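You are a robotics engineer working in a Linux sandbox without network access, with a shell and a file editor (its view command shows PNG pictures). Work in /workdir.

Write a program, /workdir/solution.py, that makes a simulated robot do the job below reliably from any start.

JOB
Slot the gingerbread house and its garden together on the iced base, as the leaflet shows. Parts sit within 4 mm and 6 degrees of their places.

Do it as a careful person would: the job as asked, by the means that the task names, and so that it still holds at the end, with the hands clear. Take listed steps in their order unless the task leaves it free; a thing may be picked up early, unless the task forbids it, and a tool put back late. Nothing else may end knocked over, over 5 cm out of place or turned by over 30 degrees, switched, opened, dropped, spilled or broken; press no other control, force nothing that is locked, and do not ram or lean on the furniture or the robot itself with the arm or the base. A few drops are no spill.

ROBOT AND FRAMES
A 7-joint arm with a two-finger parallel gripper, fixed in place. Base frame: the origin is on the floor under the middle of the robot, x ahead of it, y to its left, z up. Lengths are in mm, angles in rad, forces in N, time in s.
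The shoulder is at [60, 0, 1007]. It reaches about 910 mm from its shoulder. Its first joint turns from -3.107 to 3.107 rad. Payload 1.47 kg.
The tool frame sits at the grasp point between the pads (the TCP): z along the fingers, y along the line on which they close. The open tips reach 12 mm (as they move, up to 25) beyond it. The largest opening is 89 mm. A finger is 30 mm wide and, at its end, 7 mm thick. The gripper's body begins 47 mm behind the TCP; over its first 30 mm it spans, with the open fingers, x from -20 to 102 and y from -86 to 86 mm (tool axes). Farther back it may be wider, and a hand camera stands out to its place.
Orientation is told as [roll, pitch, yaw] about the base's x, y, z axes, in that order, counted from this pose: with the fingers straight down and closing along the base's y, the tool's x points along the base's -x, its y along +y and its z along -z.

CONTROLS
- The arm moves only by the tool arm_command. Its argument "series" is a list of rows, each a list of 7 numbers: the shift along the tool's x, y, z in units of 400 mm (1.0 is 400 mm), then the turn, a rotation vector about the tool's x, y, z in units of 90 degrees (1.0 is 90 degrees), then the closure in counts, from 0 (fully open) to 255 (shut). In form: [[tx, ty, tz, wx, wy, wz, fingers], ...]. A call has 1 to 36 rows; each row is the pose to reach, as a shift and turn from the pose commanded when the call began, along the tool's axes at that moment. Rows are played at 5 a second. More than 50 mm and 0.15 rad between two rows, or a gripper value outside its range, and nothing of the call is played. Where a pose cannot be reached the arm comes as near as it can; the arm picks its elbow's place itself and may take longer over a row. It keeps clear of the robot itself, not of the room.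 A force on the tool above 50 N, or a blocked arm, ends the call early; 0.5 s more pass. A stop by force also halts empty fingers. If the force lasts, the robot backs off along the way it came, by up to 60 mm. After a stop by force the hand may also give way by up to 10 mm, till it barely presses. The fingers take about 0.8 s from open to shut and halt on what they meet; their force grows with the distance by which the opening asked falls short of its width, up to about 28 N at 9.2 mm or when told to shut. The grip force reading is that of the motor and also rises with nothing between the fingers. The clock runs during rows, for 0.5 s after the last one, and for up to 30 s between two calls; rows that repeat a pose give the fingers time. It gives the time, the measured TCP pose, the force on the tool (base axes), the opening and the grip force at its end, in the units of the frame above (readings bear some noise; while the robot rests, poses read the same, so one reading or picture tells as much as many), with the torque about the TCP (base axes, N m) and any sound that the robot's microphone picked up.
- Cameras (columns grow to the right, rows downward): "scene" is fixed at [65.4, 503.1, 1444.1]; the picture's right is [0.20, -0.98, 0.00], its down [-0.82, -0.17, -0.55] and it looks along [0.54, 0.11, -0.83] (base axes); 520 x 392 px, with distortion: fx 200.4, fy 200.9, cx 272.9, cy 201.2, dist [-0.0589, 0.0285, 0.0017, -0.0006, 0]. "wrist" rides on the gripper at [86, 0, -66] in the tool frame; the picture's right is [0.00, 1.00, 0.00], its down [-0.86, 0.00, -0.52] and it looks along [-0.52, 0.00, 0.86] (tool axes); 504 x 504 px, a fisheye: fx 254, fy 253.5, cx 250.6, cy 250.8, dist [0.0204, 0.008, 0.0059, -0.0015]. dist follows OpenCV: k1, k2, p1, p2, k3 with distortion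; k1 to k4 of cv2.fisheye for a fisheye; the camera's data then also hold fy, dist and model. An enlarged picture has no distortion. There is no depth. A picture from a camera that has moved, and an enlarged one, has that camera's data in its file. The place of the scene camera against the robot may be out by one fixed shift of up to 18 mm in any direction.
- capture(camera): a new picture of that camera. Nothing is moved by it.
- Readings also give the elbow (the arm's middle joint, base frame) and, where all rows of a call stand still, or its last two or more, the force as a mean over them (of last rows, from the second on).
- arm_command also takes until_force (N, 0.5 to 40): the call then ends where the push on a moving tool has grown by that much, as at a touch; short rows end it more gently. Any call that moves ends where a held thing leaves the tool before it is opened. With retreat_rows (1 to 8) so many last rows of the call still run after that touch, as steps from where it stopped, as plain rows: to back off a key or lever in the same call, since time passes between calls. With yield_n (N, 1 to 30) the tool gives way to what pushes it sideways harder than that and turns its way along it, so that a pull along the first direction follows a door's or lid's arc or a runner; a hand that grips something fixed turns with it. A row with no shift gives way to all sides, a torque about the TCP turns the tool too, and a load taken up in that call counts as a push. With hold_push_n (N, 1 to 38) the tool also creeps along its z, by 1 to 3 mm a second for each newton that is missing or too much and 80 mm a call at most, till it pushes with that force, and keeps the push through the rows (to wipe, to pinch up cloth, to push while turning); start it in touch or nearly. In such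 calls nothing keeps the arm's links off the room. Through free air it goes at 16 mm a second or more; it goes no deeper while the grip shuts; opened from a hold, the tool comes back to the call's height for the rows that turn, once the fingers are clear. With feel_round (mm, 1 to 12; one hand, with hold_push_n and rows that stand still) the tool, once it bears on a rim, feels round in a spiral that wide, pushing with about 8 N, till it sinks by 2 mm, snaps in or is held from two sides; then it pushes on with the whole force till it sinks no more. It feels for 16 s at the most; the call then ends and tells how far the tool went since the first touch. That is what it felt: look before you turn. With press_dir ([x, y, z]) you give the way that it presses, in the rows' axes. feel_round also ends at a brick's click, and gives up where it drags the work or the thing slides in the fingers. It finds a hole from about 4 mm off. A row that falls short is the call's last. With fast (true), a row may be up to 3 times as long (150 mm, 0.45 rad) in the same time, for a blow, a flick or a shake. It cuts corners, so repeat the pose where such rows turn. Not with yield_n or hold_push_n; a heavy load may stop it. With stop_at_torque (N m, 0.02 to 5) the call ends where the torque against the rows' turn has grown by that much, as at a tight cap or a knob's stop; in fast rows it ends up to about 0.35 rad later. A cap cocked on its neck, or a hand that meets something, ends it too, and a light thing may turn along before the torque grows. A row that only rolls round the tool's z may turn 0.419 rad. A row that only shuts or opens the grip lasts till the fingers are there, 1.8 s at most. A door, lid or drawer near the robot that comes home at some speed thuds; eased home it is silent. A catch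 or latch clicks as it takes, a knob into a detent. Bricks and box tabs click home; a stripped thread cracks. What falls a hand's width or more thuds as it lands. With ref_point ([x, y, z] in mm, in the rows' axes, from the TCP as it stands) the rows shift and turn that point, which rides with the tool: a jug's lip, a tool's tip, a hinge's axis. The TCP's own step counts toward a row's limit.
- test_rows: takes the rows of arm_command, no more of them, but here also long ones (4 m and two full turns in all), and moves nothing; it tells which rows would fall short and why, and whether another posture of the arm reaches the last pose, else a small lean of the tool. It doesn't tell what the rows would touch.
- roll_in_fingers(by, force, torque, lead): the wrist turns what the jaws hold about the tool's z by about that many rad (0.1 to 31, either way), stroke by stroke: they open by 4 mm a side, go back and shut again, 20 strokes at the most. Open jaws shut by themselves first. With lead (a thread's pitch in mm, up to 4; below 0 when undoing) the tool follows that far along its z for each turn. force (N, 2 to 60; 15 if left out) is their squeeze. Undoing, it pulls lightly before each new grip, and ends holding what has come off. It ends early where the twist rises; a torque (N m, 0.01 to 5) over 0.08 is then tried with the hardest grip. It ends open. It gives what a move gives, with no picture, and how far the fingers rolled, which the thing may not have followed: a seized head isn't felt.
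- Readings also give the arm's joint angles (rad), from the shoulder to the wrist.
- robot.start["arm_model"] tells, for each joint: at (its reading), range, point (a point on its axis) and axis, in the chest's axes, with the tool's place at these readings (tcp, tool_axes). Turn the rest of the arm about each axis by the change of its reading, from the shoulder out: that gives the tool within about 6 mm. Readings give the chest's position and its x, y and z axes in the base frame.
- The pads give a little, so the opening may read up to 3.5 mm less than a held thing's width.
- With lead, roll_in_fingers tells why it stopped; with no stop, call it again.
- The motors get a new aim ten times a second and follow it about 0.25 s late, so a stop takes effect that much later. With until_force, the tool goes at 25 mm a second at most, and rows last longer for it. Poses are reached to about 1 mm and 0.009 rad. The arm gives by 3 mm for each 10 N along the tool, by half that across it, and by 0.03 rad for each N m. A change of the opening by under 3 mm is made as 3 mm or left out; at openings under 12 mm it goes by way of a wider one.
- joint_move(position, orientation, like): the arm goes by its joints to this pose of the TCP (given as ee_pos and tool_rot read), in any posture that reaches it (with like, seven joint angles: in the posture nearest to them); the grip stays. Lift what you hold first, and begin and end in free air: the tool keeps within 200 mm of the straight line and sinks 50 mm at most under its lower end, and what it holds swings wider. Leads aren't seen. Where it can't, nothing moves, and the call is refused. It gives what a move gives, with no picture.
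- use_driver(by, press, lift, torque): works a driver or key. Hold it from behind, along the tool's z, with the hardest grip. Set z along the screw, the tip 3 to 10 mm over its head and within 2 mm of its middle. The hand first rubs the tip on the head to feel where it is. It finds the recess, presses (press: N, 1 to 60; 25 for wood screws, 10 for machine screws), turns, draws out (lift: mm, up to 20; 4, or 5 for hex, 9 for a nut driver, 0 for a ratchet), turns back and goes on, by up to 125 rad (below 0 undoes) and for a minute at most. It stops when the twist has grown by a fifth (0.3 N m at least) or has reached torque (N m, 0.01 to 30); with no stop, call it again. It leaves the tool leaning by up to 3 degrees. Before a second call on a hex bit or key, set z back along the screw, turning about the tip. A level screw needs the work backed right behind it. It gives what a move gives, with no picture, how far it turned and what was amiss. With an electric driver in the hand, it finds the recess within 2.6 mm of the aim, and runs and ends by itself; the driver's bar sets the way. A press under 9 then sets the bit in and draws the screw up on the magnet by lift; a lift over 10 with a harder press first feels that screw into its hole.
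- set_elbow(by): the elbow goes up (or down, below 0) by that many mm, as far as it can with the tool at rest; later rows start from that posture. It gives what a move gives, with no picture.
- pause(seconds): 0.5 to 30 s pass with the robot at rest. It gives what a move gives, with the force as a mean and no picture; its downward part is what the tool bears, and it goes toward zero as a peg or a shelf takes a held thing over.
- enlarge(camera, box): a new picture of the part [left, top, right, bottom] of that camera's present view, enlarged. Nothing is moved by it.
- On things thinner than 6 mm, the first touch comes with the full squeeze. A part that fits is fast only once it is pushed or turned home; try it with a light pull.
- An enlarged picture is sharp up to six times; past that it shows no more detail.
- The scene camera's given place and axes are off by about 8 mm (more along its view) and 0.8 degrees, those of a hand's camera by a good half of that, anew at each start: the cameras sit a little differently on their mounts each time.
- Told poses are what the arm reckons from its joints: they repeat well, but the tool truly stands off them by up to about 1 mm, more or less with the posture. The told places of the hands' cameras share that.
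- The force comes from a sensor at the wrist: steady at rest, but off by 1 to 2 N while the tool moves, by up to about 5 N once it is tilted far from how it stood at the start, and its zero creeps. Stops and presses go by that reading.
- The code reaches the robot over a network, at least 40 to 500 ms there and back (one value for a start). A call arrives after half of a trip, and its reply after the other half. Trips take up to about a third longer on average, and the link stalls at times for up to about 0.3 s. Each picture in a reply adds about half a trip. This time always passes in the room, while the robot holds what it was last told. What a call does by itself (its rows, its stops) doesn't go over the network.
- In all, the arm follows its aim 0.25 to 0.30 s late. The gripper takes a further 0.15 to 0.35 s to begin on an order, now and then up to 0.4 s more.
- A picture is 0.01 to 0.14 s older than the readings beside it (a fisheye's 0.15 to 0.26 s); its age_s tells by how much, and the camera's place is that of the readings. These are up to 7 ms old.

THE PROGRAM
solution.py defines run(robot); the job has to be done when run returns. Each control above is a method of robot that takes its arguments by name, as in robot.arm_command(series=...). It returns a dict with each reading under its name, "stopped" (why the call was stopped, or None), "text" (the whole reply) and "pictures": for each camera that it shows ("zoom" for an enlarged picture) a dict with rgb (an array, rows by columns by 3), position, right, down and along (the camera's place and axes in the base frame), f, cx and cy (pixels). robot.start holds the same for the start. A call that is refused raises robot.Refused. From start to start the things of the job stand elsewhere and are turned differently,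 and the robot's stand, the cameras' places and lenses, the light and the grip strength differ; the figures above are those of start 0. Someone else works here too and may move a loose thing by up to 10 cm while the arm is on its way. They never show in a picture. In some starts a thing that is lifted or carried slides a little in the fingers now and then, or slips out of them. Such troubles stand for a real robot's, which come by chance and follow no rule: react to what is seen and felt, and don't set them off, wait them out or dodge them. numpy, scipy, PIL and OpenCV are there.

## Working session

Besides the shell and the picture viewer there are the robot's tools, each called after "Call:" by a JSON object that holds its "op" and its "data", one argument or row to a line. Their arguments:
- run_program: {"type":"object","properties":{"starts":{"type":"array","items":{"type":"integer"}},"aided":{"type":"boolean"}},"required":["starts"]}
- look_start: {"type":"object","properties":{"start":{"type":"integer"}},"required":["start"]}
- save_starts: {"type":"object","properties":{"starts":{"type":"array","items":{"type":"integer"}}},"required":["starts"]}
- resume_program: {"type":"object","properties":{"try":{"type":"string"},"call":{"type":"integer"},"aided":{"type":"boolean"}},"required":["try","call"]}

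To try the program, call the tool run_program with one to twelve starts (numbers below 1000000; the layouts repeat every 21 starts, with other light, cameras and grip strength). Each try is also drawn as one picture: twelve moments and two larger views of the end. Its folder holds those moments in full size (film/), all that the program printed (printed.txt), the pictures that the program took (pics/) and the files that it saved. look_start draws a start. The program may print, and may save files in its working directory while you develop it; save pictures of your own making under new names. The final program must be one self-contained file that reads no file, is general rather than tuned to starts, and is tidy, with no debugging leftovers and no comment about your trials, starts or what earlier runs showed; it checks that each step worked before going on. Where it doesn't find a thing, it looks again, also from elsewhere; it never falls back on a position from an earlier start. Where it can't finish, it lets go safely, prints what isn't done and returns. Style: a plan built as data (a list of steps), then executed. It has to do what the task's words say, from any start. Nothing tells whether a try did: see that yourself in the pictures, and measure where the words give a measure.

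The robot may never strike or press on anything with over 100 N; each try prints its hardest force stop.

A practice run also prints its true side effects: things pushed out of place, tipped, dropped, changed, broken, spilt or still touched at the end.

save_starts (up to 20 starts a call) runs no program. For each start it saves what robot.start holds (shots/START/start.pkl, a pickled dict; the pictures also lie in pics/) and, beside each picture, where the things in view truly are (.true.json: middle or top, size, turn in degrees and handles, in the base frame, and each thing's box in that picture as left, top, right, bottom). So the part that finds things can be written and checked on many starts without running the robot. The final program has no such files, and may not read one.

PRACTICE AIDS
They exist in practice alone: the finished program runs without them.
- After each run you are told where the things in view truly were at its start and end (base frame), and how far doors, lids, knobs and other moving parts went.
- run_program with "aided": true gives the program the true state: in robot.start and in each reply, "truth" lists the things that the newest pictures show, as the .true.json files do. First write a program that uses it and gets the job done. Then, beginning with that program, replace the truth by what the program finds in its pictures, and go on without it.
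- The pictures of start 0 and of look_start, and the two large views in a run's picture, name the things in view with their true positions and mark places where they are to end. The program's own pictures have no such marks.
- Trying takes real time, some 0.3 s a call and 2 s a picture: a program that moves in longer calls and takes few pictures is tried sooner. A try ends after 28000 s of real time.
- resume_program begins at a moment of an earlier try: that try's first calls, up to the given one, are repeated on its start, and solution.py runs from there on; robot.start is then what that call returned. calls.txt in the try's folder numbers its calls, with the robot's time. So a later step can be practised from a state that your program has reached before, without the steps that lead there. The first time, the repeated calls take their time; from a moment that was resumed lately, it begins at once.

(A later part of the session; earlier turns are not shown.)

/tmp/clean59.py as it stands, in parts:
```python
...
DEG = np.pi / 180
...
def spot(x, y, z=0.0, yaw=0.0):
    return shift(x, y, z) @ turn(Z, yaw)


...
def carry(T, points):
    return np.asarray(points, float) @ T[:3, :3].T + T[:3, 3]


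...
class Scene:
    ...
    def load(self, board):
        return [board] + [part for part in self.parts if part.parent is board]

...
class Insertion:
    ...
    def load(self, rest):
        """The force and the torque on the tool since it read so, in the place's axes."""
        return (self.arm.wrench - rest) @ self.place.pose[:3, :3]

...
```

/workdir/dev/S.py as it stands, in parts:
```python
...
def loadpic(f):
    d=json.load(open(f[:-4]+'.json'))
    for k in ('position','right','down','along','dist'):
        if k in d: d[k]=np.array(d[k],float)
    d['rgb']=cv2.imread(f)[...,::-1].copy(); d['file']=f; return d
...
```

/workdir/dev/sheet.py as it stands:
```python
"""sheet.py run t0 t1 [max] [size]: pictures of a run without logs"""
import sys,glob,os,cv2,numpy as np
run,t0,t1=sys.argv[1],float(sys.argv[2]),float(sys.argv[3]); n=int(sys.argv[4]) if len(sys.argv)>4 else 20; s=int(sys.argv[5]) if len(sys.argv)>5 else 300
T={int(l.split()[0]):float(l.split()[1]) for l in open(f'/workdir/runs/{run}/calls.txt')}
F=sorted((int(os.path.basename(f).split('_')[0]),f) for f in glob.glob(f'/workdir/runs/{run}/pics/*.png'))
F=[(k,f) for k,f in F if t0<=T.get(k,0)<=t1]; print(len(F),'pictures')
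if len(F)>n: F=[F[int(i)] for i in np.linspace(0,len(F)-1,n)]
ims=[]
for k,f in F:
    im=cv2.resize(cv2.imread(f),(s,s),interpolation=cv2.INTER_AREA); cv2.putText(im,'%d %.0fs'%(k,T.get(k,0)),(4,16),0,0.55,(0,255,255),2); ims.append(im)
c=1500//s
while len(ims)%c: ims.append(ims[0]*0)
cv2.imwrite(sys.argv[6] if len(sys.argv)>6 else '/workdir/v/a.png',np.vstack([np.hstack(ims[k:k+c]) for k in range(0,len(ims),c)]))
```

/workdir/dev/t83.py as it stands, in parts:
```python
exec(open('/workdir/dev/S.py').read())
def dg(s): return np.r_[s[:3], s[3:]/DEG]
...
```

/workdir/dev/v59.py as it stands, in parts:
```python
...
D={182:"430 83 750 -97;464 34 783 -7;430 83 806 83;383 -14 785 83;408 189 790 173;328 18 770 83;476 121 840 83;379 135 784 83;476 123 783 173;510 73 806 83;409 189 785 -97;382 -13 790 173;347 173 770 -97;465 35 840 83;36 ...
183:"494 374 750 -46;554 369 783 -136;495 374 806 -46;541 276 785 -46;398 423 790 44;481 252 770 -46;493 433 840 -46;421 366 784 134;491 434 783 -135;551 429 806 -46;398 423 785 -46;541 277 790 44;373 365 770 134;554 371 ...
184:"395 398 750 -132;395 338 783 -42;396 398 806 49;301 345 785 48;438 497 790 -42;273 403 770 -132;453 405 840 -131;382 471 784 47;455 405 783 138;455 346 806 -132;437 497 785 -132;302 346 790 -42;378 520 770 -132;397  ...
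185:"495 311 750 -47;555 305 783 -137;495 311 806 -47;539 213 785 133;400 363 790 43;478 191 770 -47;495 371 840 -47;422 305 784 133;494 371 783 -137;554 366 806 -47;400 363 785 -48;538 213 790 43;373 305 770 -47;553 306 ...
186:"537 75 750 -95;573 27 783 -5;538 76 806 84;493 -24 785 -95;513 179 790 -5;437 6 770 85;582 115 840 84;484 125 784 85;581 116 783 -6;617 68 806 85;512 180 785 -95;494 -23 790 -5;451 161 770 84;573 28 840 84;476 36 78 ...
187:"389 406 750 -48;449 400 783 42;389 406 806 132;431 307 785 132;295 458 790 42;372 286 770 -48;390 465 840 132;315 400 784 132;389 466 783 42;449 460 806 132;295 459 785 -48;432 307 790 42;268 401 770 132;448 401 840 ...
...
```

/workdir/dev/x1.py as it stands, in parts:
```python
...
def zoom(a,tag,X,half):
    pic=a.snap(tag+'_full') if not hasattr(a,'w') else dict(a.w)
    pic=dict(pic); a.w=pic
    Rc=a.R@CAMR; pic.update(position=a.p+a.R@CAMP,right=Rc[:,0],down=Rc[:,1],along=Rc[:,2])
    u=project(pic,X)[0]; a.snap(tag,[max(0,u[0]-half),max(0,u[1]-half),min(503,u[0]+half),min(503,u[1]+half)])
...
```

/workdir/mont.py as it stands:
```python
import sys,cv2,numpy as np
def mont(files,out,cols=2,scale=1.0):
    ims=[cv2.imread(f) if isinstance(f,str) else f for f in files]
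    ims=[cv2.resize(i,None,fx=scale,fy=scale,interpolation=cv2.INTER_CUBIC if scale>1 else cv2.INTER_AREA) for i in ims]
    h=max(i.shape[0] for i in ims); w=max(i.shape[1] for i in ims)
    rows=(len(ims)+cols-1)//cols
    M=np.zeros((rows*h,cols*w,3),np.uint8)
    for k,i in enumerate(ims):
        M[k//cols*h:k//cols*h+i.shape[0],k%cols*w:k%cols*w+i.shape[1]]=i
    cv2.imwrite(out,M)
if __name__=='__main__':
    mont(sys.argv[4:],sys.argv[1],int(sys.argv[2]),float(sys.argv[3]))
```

View /workdir/v/snow.png

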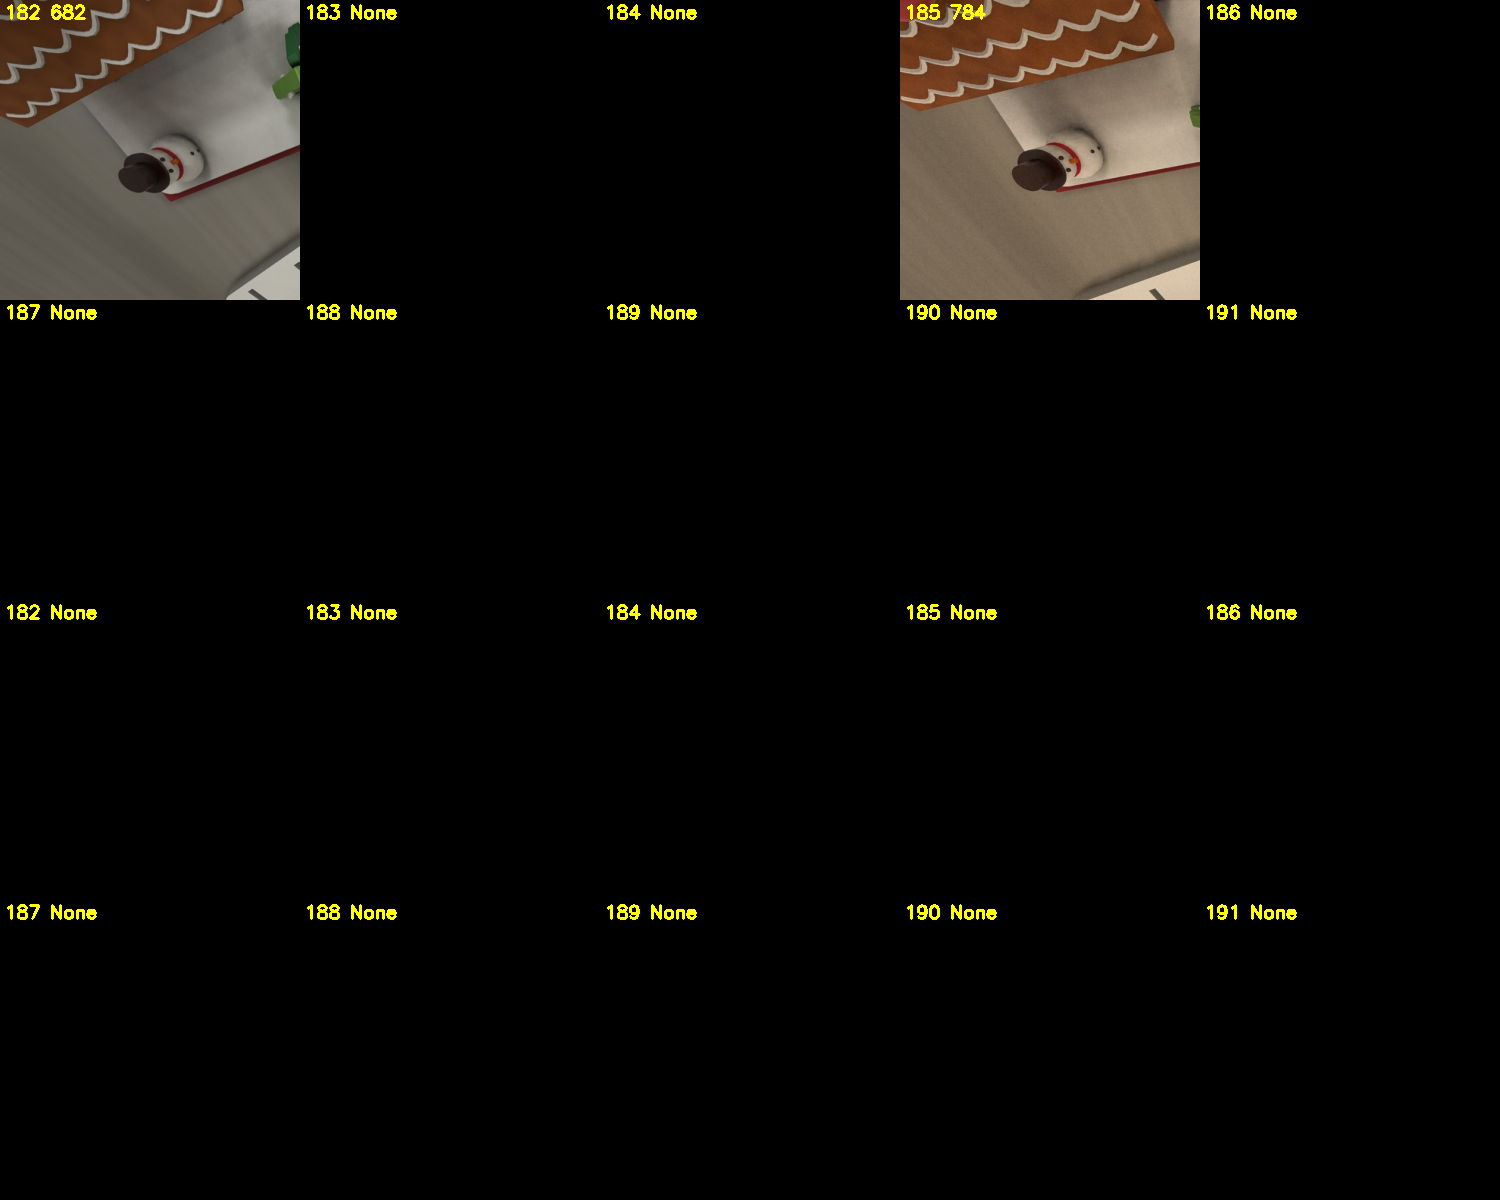

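View /workdir/v/chim.png

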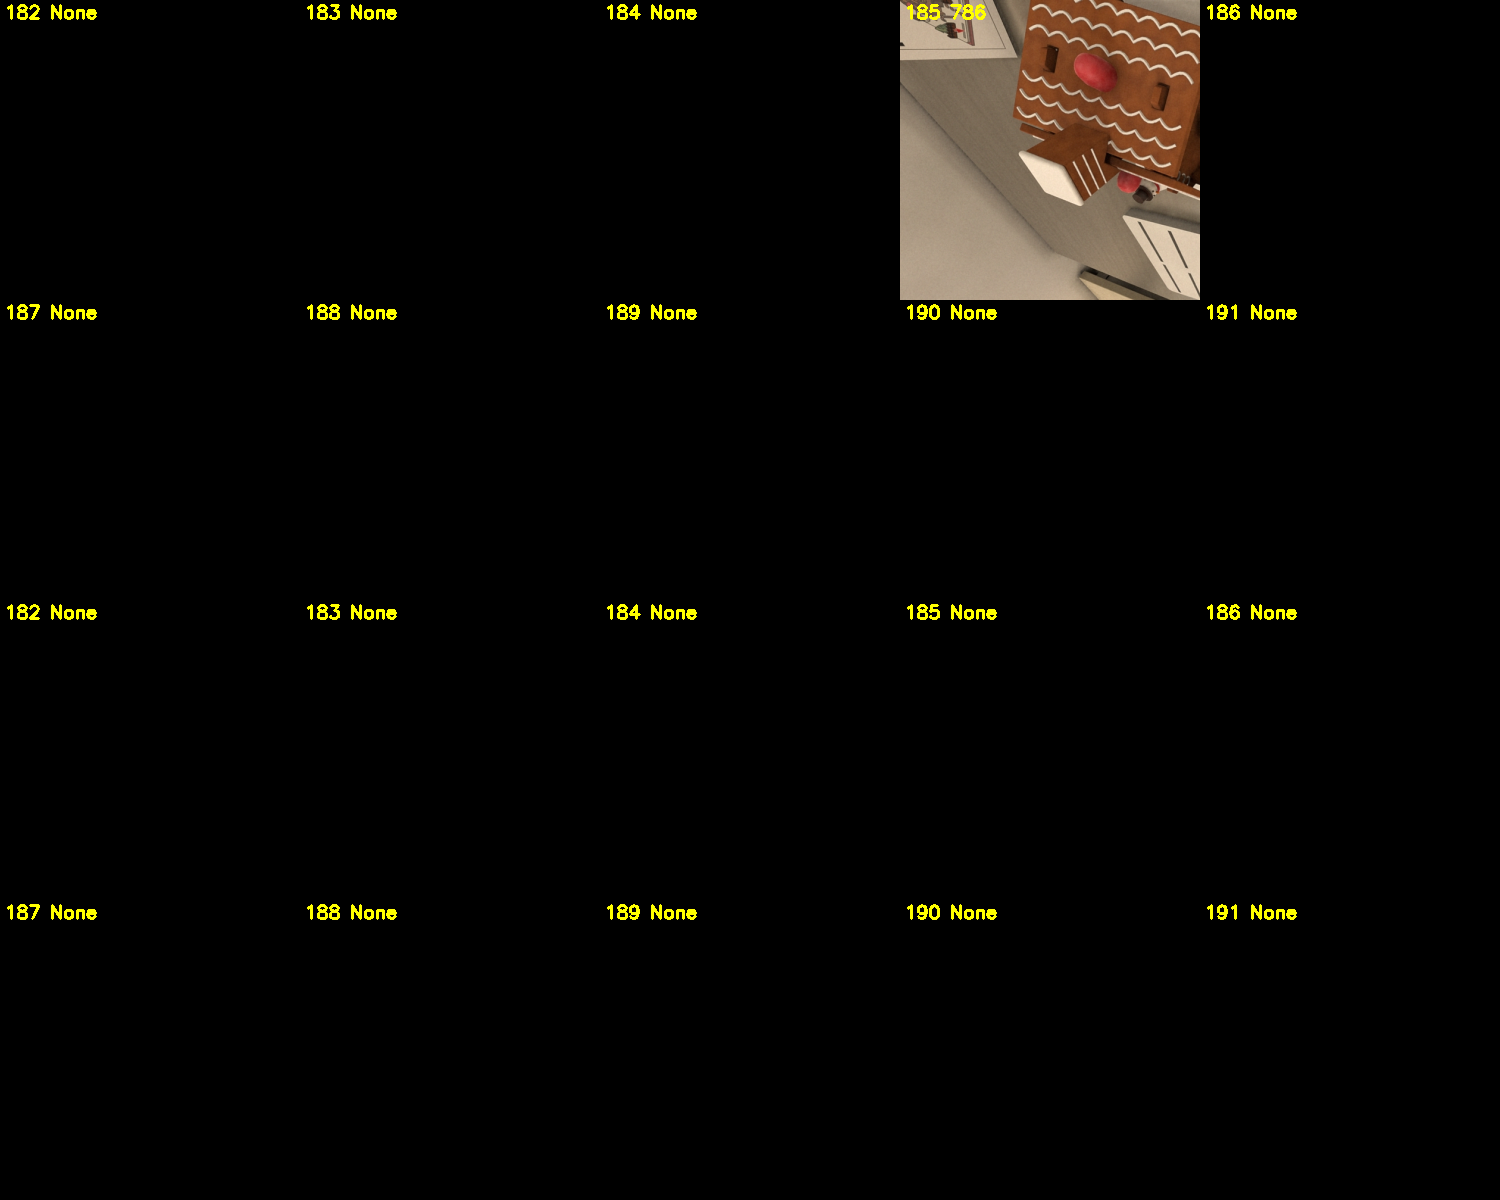

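```bash
cd /workdir; cat > dev/v59b.py <<'EOF'
exec(open('/workdir/dev/S.py').read())
src=open('/workdir/dev/v59.py').read(); D=eval(src[src.index('D={')+2:src.index('\nP=dict')])
rows={'snow':[],'chim':[]}
for s,t in D.items():
    x,y,z,a=map(float,t.split(';')[0].split()); B=spot(x,y,761,a*DEG)
    F=sorted(glob.glob(f'/workdir/runs/059_start{s}/pics/*zoom.json'),key=lambda f:int(os.path.basename(f).split('_')[0]))[-42:]
    for key,p in (('snow',(-112,70,20)),('chim',(0,40,117))):
        P=carry(B,np.array(p,float)); c=[]
        for f in F:
            d=json.load(open(f)); v=P-np.array(d['position']); q=np.array([v@np.array(d[k]) for k in ('right','down','along')])
            im=cv2.imread(f[:-5]+'.png'); u=q[:2]/q[2]*d['f']+(d['cx'],d['cy']); off=np.linalg.norm(u-np.array(im.shape[1::-1])/2)/d['f']*q[2]
            if q[2]>0: c.append((off,f,im,u,d['f']/q[2]))
        c.sort(key=lambda r:r[0])
        for off,f,im,u,sc in c[:2]:
            r=int(52*sc); im=cv2.getRectSubPix(im,(2*r,2*r),tuple(map(float,u)))
            im=cv2.resize(im,(300,300),interpolation=cv2.INTER_AREA); cv2.putText(im,'%d %s'%(s,os.path.basename(f).split('_')[0]),(4,18),0,0.6,(0,255,255),2); rows[key].append(im)
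        print(s,key,[(os.path.basename(r[1]).split('_')[0],round(r[0])) for r in c[:2]])
for key,ims in rows.items():
    ims=ims[0::2]+ims[1::2]
    cv2.imwrite(f'/workdir/v/{key}.png',np.vstack([np.hstack(ims[k:k+5]) for k in range(0,20,5)]))
EOF
python3 dev/v59b.py
```

```text
182 snow [('682', 9), ('685', 33)]
182 chim [('687', 19), ('689', 31)]
183 snow [('695', 21), ('711', 96)]
183 chim [('699', 28), ('697', 34)]
184 snow [('624', 24), ('622', 33)]
184 chim [('626', 25), ('629', 30)]
185 snow [('784', 3), ('782', 33)]
185 chim [('786', 9), ('788', 32)]
186 snow [('687', 26), ('693', 74)]
186 chim [('691', 32), ('689', 38)]
187 snow [('786', 29), ('782', 32)]
187 chim [('788', 19), ('790', 29)]
188 snow [('669', 69), ('688', 110)]
188 chim [('667', 36), ('665', 38)]
189 snow [('756', 31), ('753', 37)]
189 chim [('758', 22), ('760', 36)]
190 snow [('718', 21), ('714', 30)]
190 chim [('721', 14), ('723', 23)]
191 snow [('1321', 24), ('1319', 27)]
191 chim [('1325', 19), ('1323', 24)]
```

View /workdir/v/snow.png

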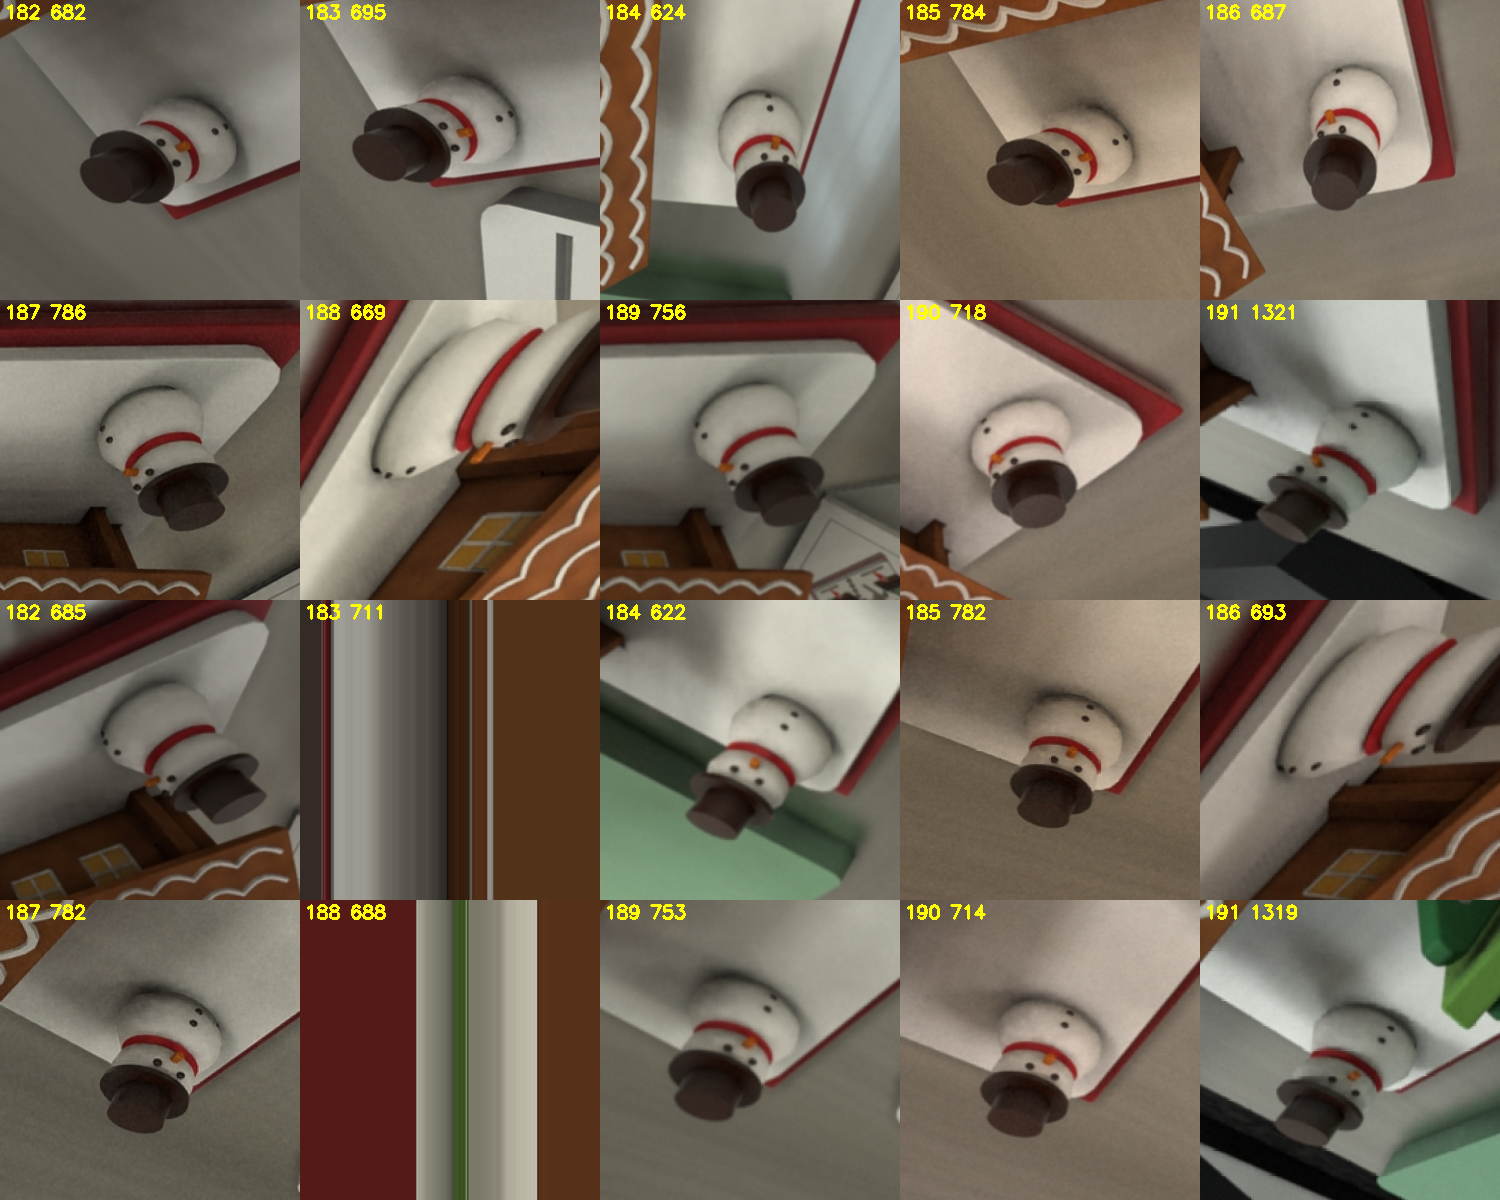

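View /workdir/v/chim.png

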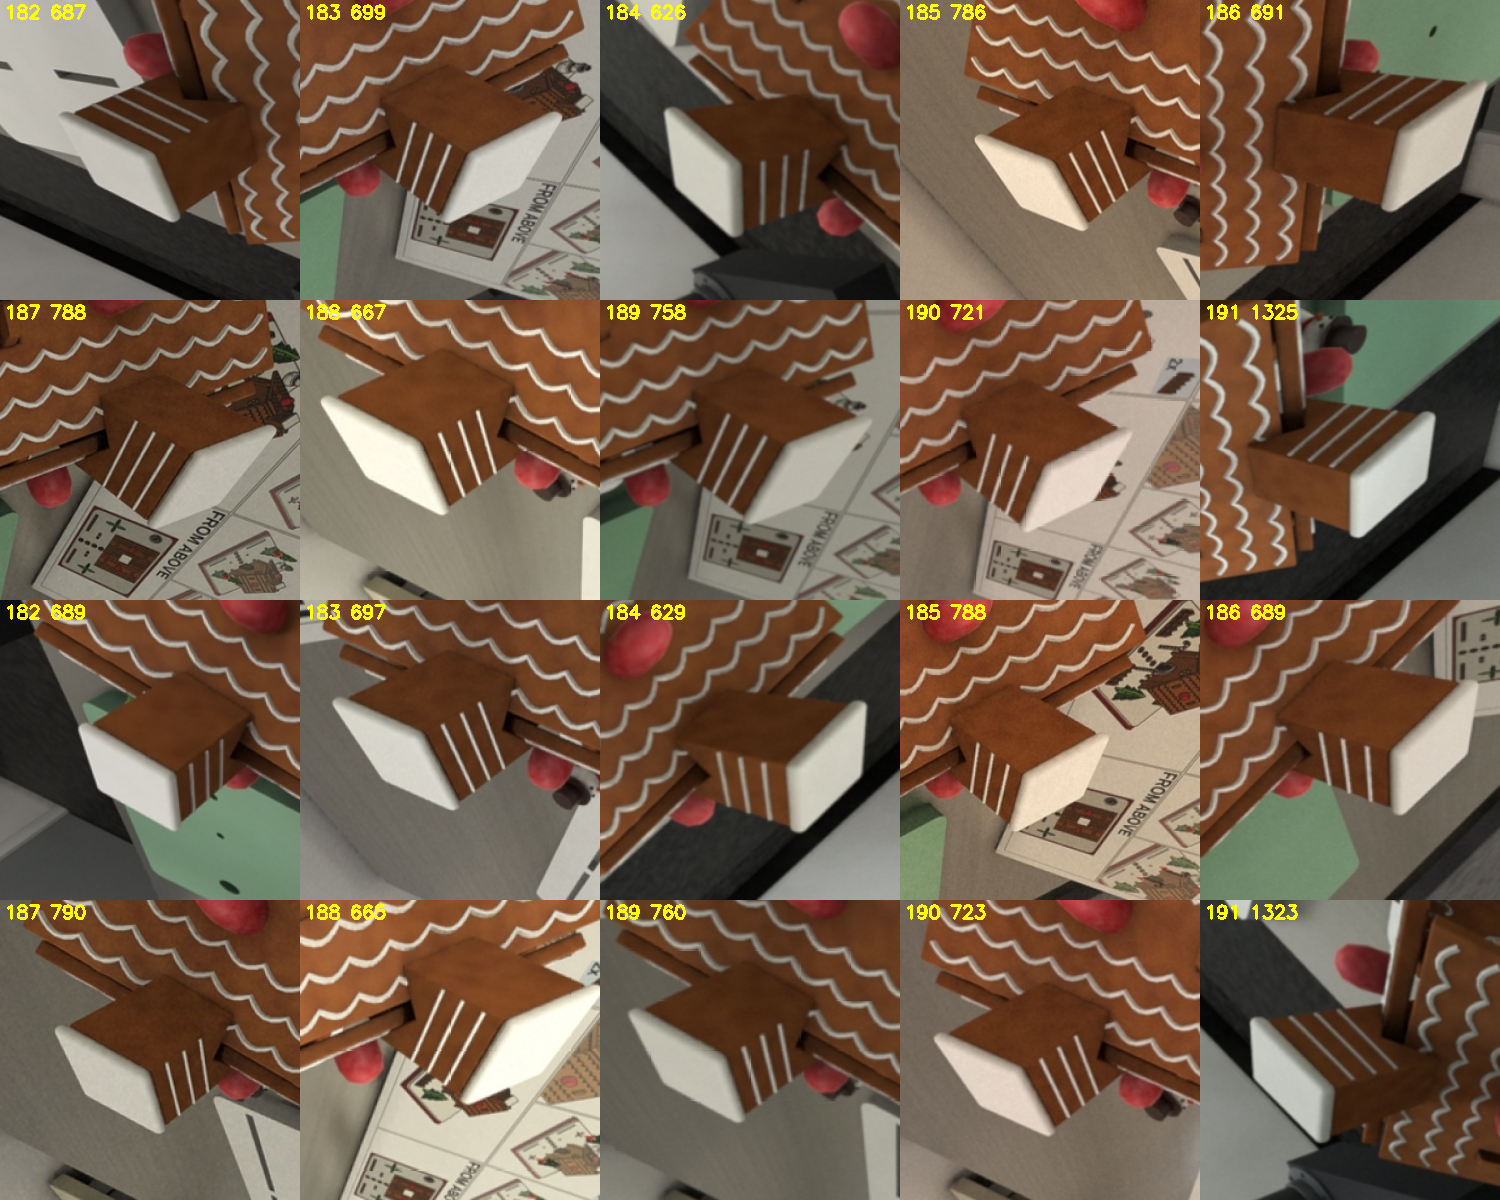

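```bash
cd /workdir; python3 - <<'EOF'
for s in range(182,192):
    C=[l.split() for l in open(f'runs/059_start{s}/calls.txt')]
    T=[float(c[1]) for c in C]
    print(s,'long thinking after a picture:',[(round(T[k]),round(T[k+1]-T[k])) for k in range(len(C)-1) if C[k][3] in('enlarge','capture') and T[k+1]-T[k]>13 and T[k]>150],'joint moves',[round(t) for t,c in zip(T,C) if c[3]=='joint_move' and t>60])
EOF
python3 - <<'EOF'
import cv2,glob,numpy as np
rows=[]
for s in range(182,191):
    F=sorted(glob.glob(f'/workdir/runs/059_start{s}/film/*.png'))[4:]
    ims=[]
    for f in F:
        im=cv2.imread(f); h,w=im.shape[:2]; im=cv2.resize(im[int(h*.3):,int(w*.08):int(w*.92)],(240,150),interpolation=cv2.INTER_AREA)
        cv2.putText(im,'%d %s'%(s,f.split('_')[-1][:-4]),(2,13),0,0.45,(0,255,255),1); ims.append(im)
    rows.append(np.hstack(ims))
cv2.imwrite('/workdir/v/films.png',np.vstack(rows))
EOF
python3 dev/sheet.py 059_start191 700 1960 36 250 /workdir/v/a.png
```

```text
182 long thinking after a picture: [(468, 13), (768, 14)] joint moves [1137, 1138, 1139, 1141, 1142, 1144, 1145, 1147]
183 long thinking after a picture: [(396, 28), (470, 31), (546, 31)] joint moves []
184 long thinking after a picture: [] joint moves []
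185 long thinking after a picture: [] joint moves []
186 long thinking after a picture: [] joint moves []
187 long thinking after a picture: [] joint moves []
188 long thinking after a picture: [(1105, 17)] joint moves []
189 long thinking after a picture: [(696, 17), (1241, 17)] joint moves []
190 long thinking after a picture: [] joint moves []
191 long thinking after a picture: [(486, 32)] joint moves []
116 pictures
```

View /workdir/v/films.png

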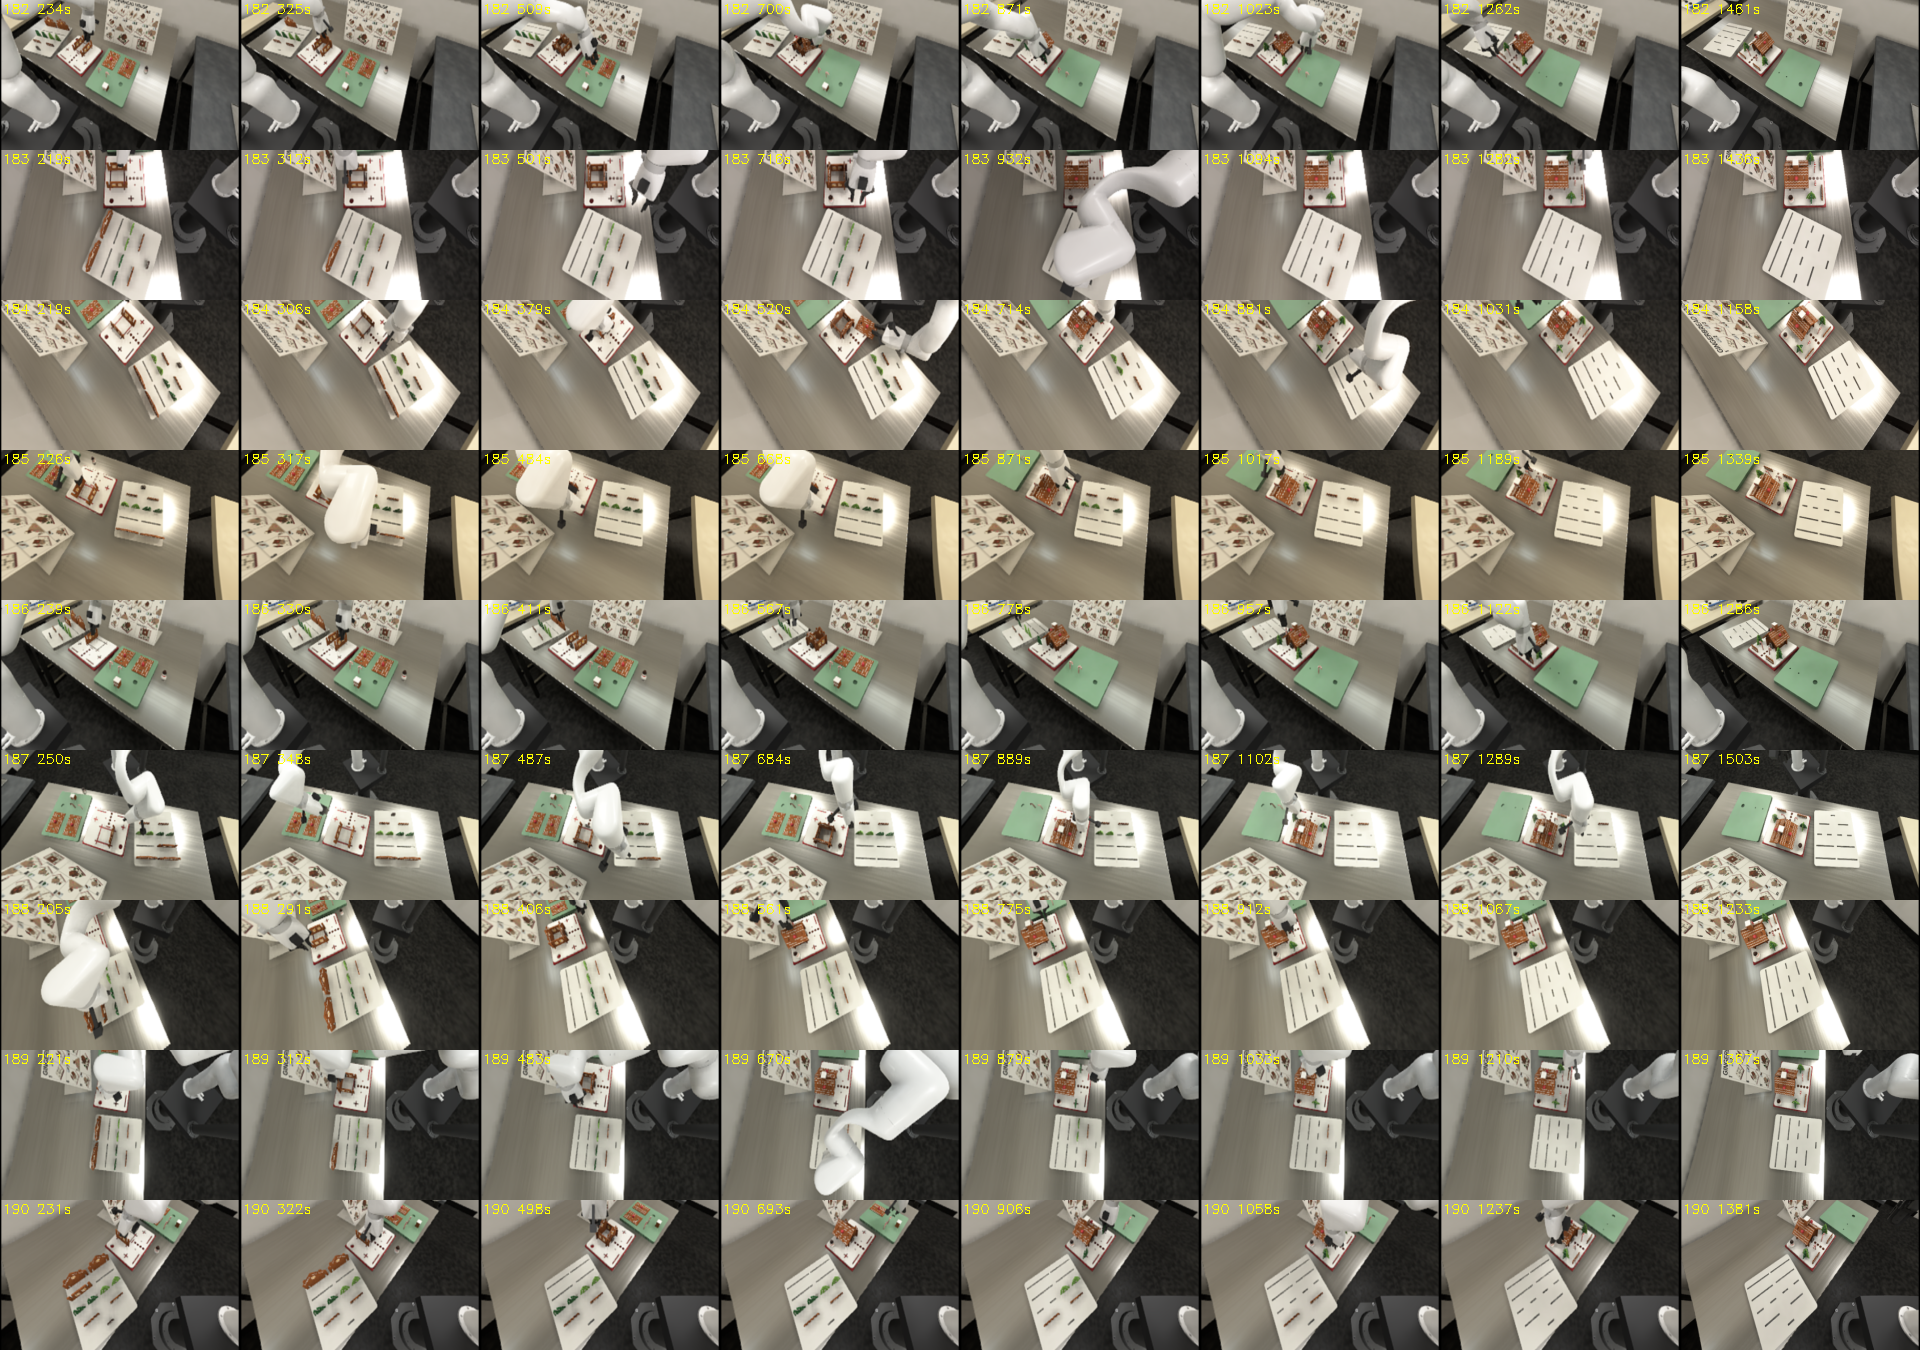

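View /workdir/v/a.png

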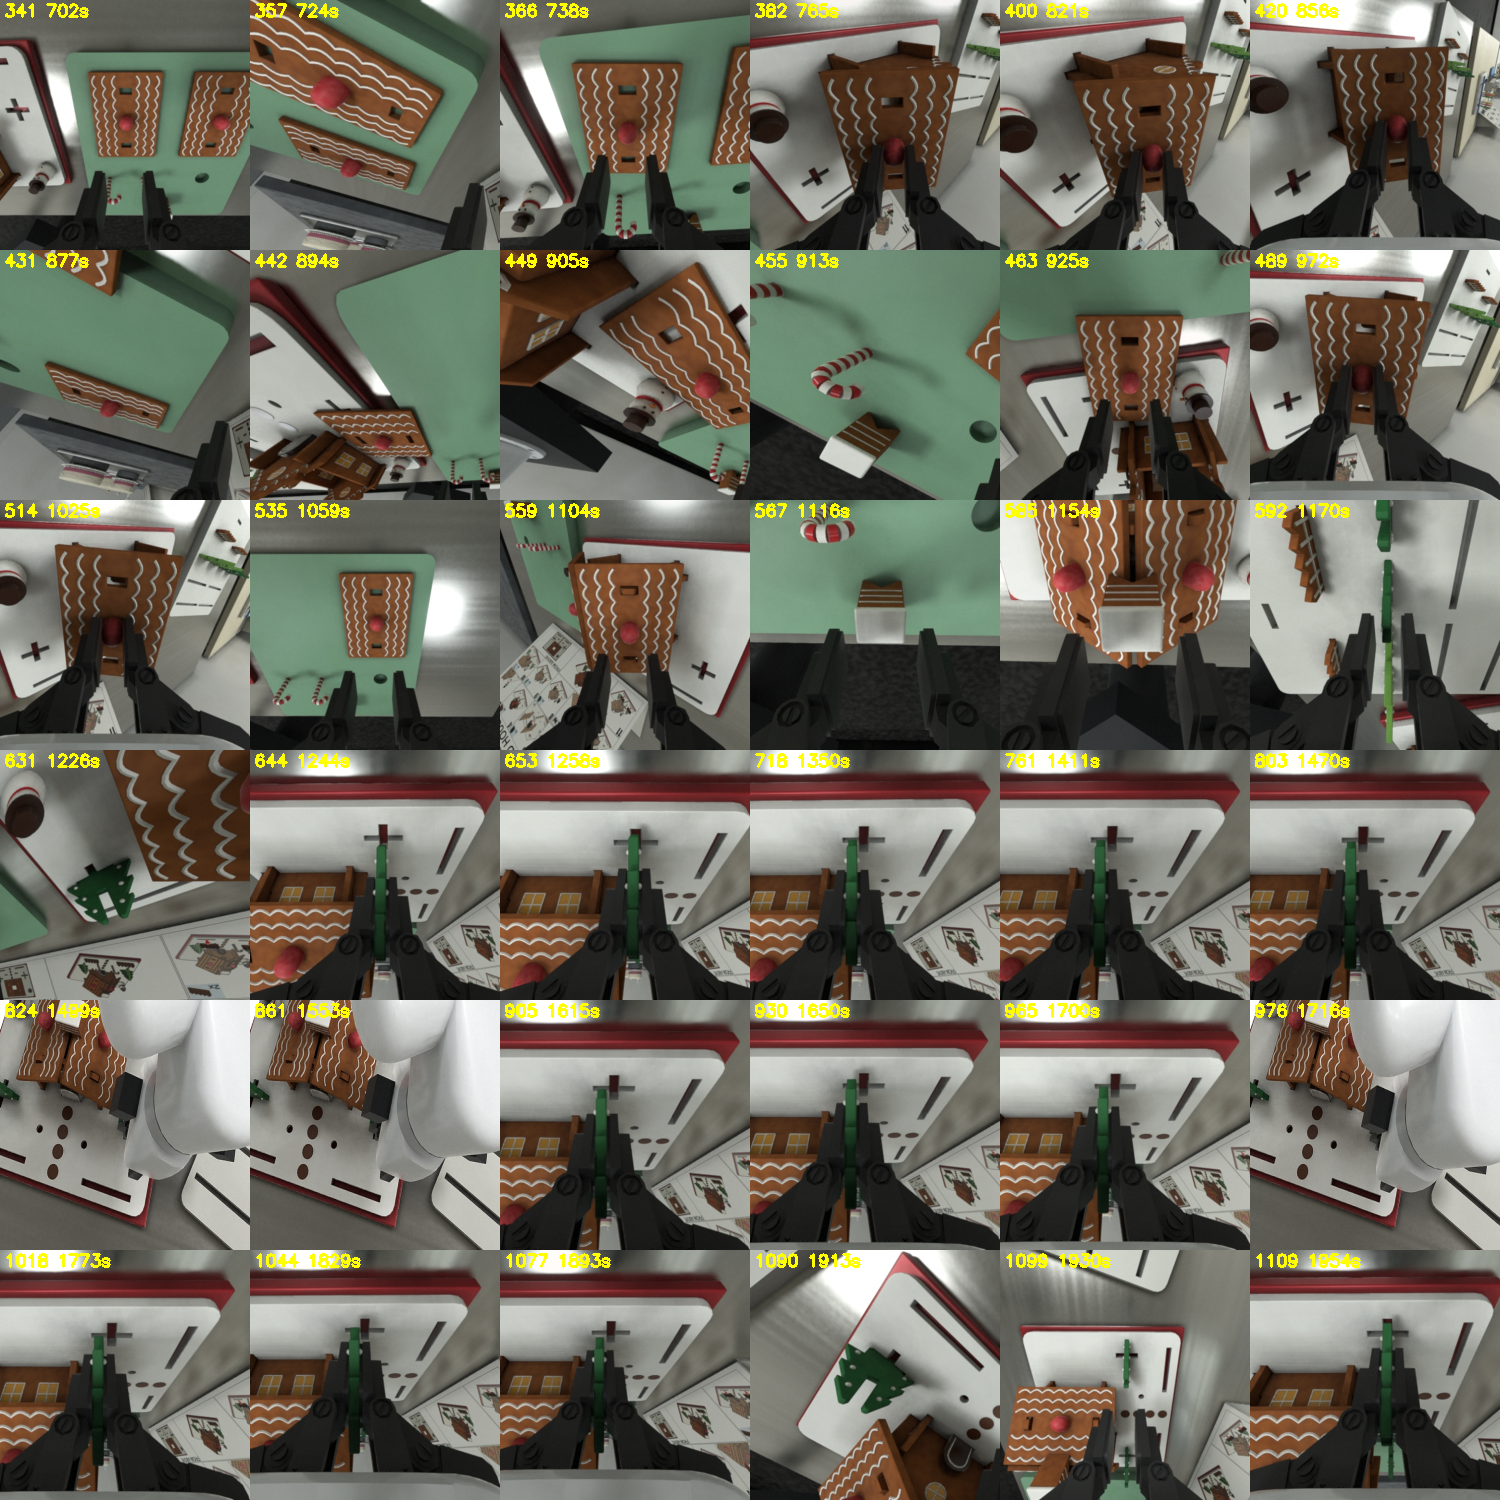

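```bash
cd /workdir; i=0; for a in "182 420 540" "182 735 800" "183 370 480" "183 480 640" "188 1080 1150" "189 665 740" "189 1215 1290" "191 455 600"; do set -- $a; python3 dev/sheet.py 059_start$1 $2 $3 7 214 /tmp/row$i.png >/dev/null; i=$((i+1)); done; python3 - <<'EOF'
import cv2,numpy as np
L="182 182 183 183 188 189 189 191".split(); R=[]
for i,s in enumerate(L):
    im=cv2.imread(f'/tmp/row{i}.png')[:214]; cv2.putText(im,s,(4,205),0,0.8,(255,255,0),2); R.append(im)
cv2.imwrite('/workdir/v/b.png',np.vstack(R))
EOF
cmp solution.py runs/059_start191/solution.py && echo "solution.py is the version that was run"; grep -nE "open\(|pickle|DEV|LOG|truth|imwrite" solution.py; grep -n "print(" solution.py
```

```text
solution.py is the version that was run
2892:        print(f"Stopped: {trouble}.")
2896:    print(f"Not in place: {', '.join(left)}." if left else "The house and its garden are built.")
```

View /workdir/v/b.png

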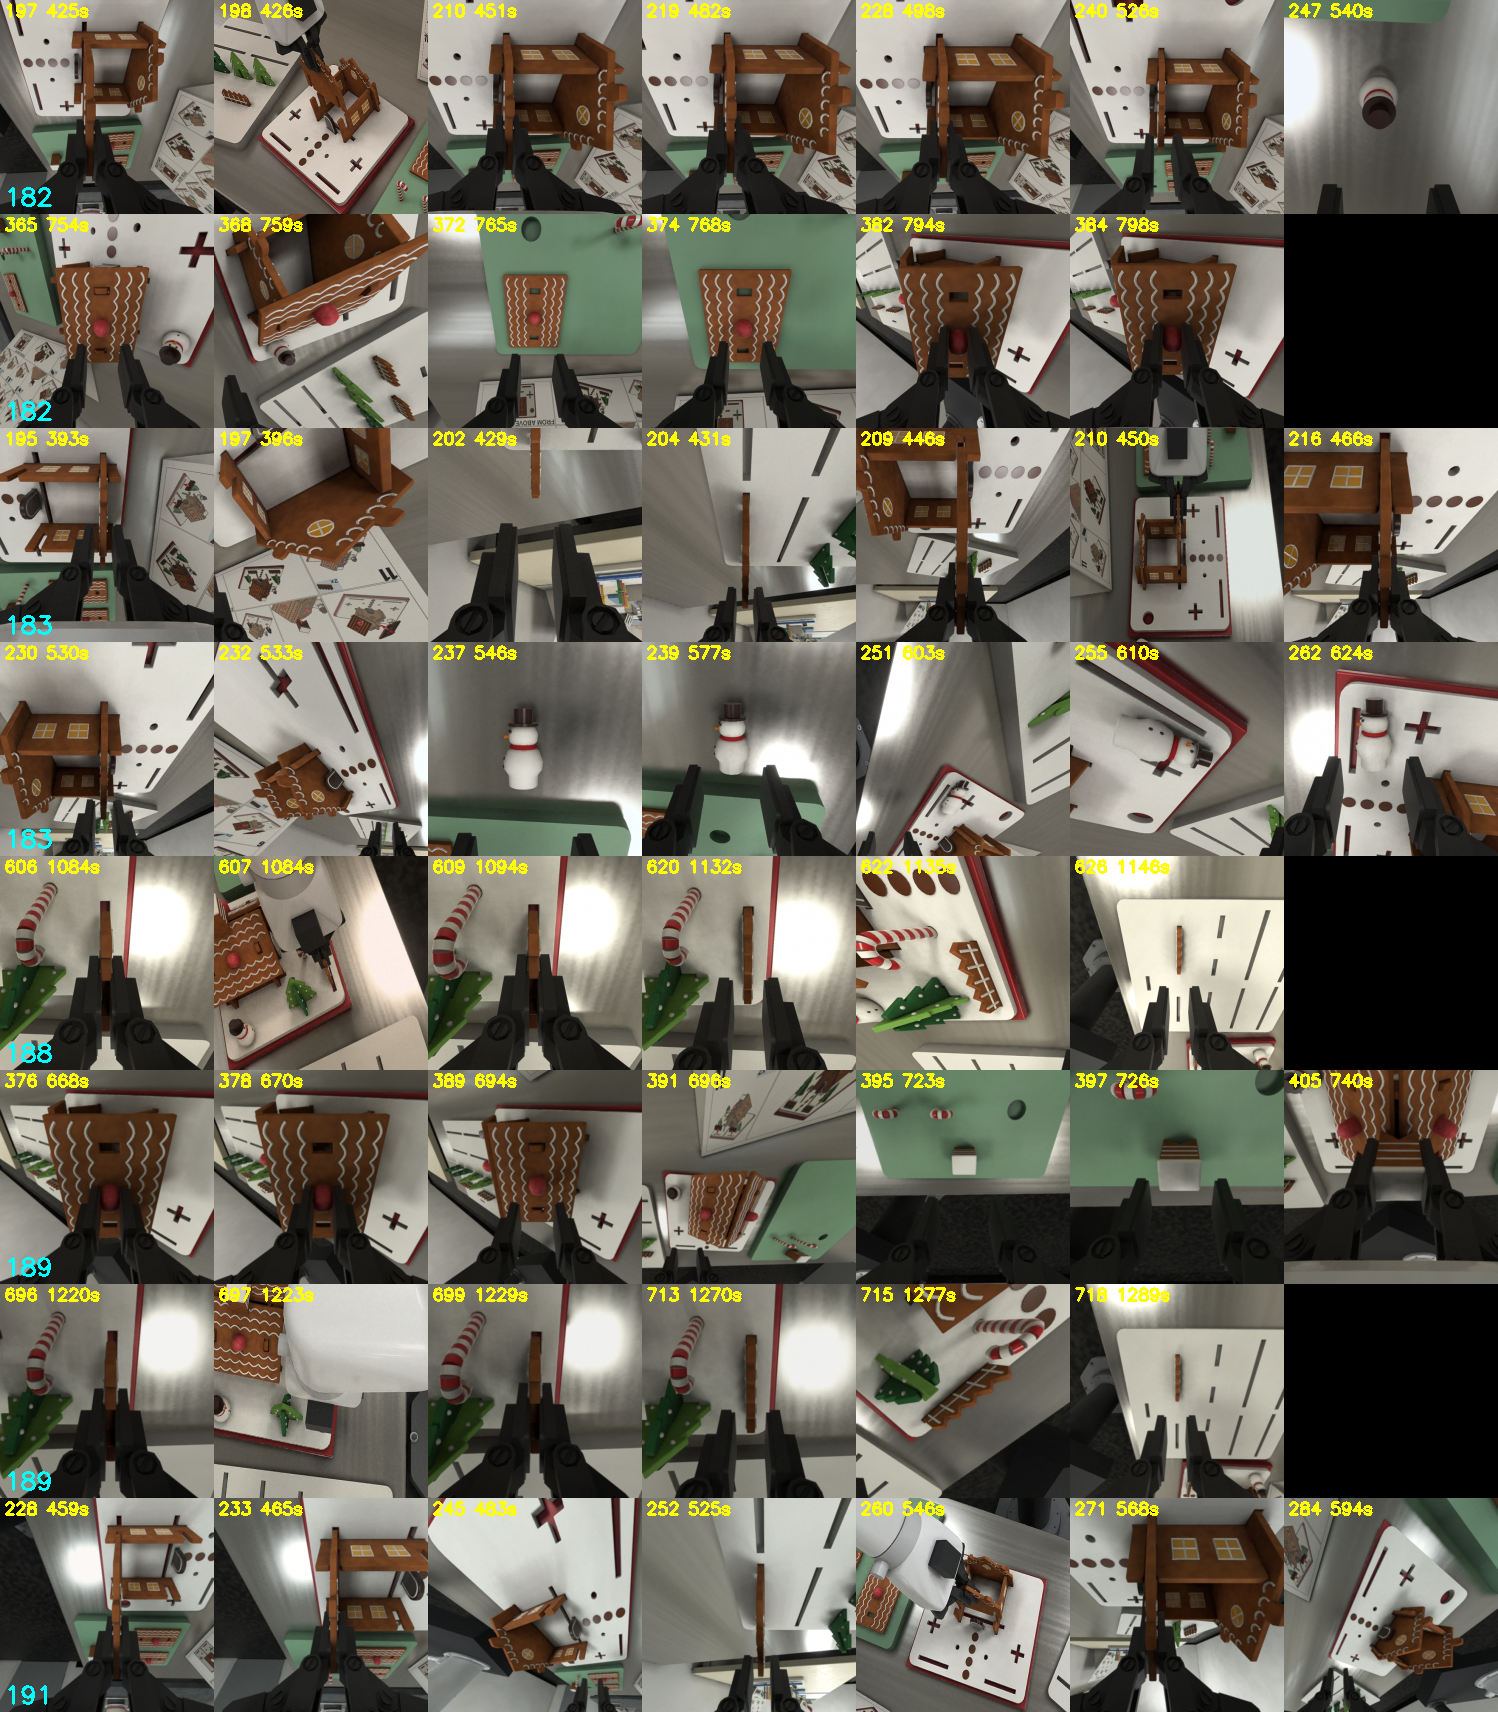

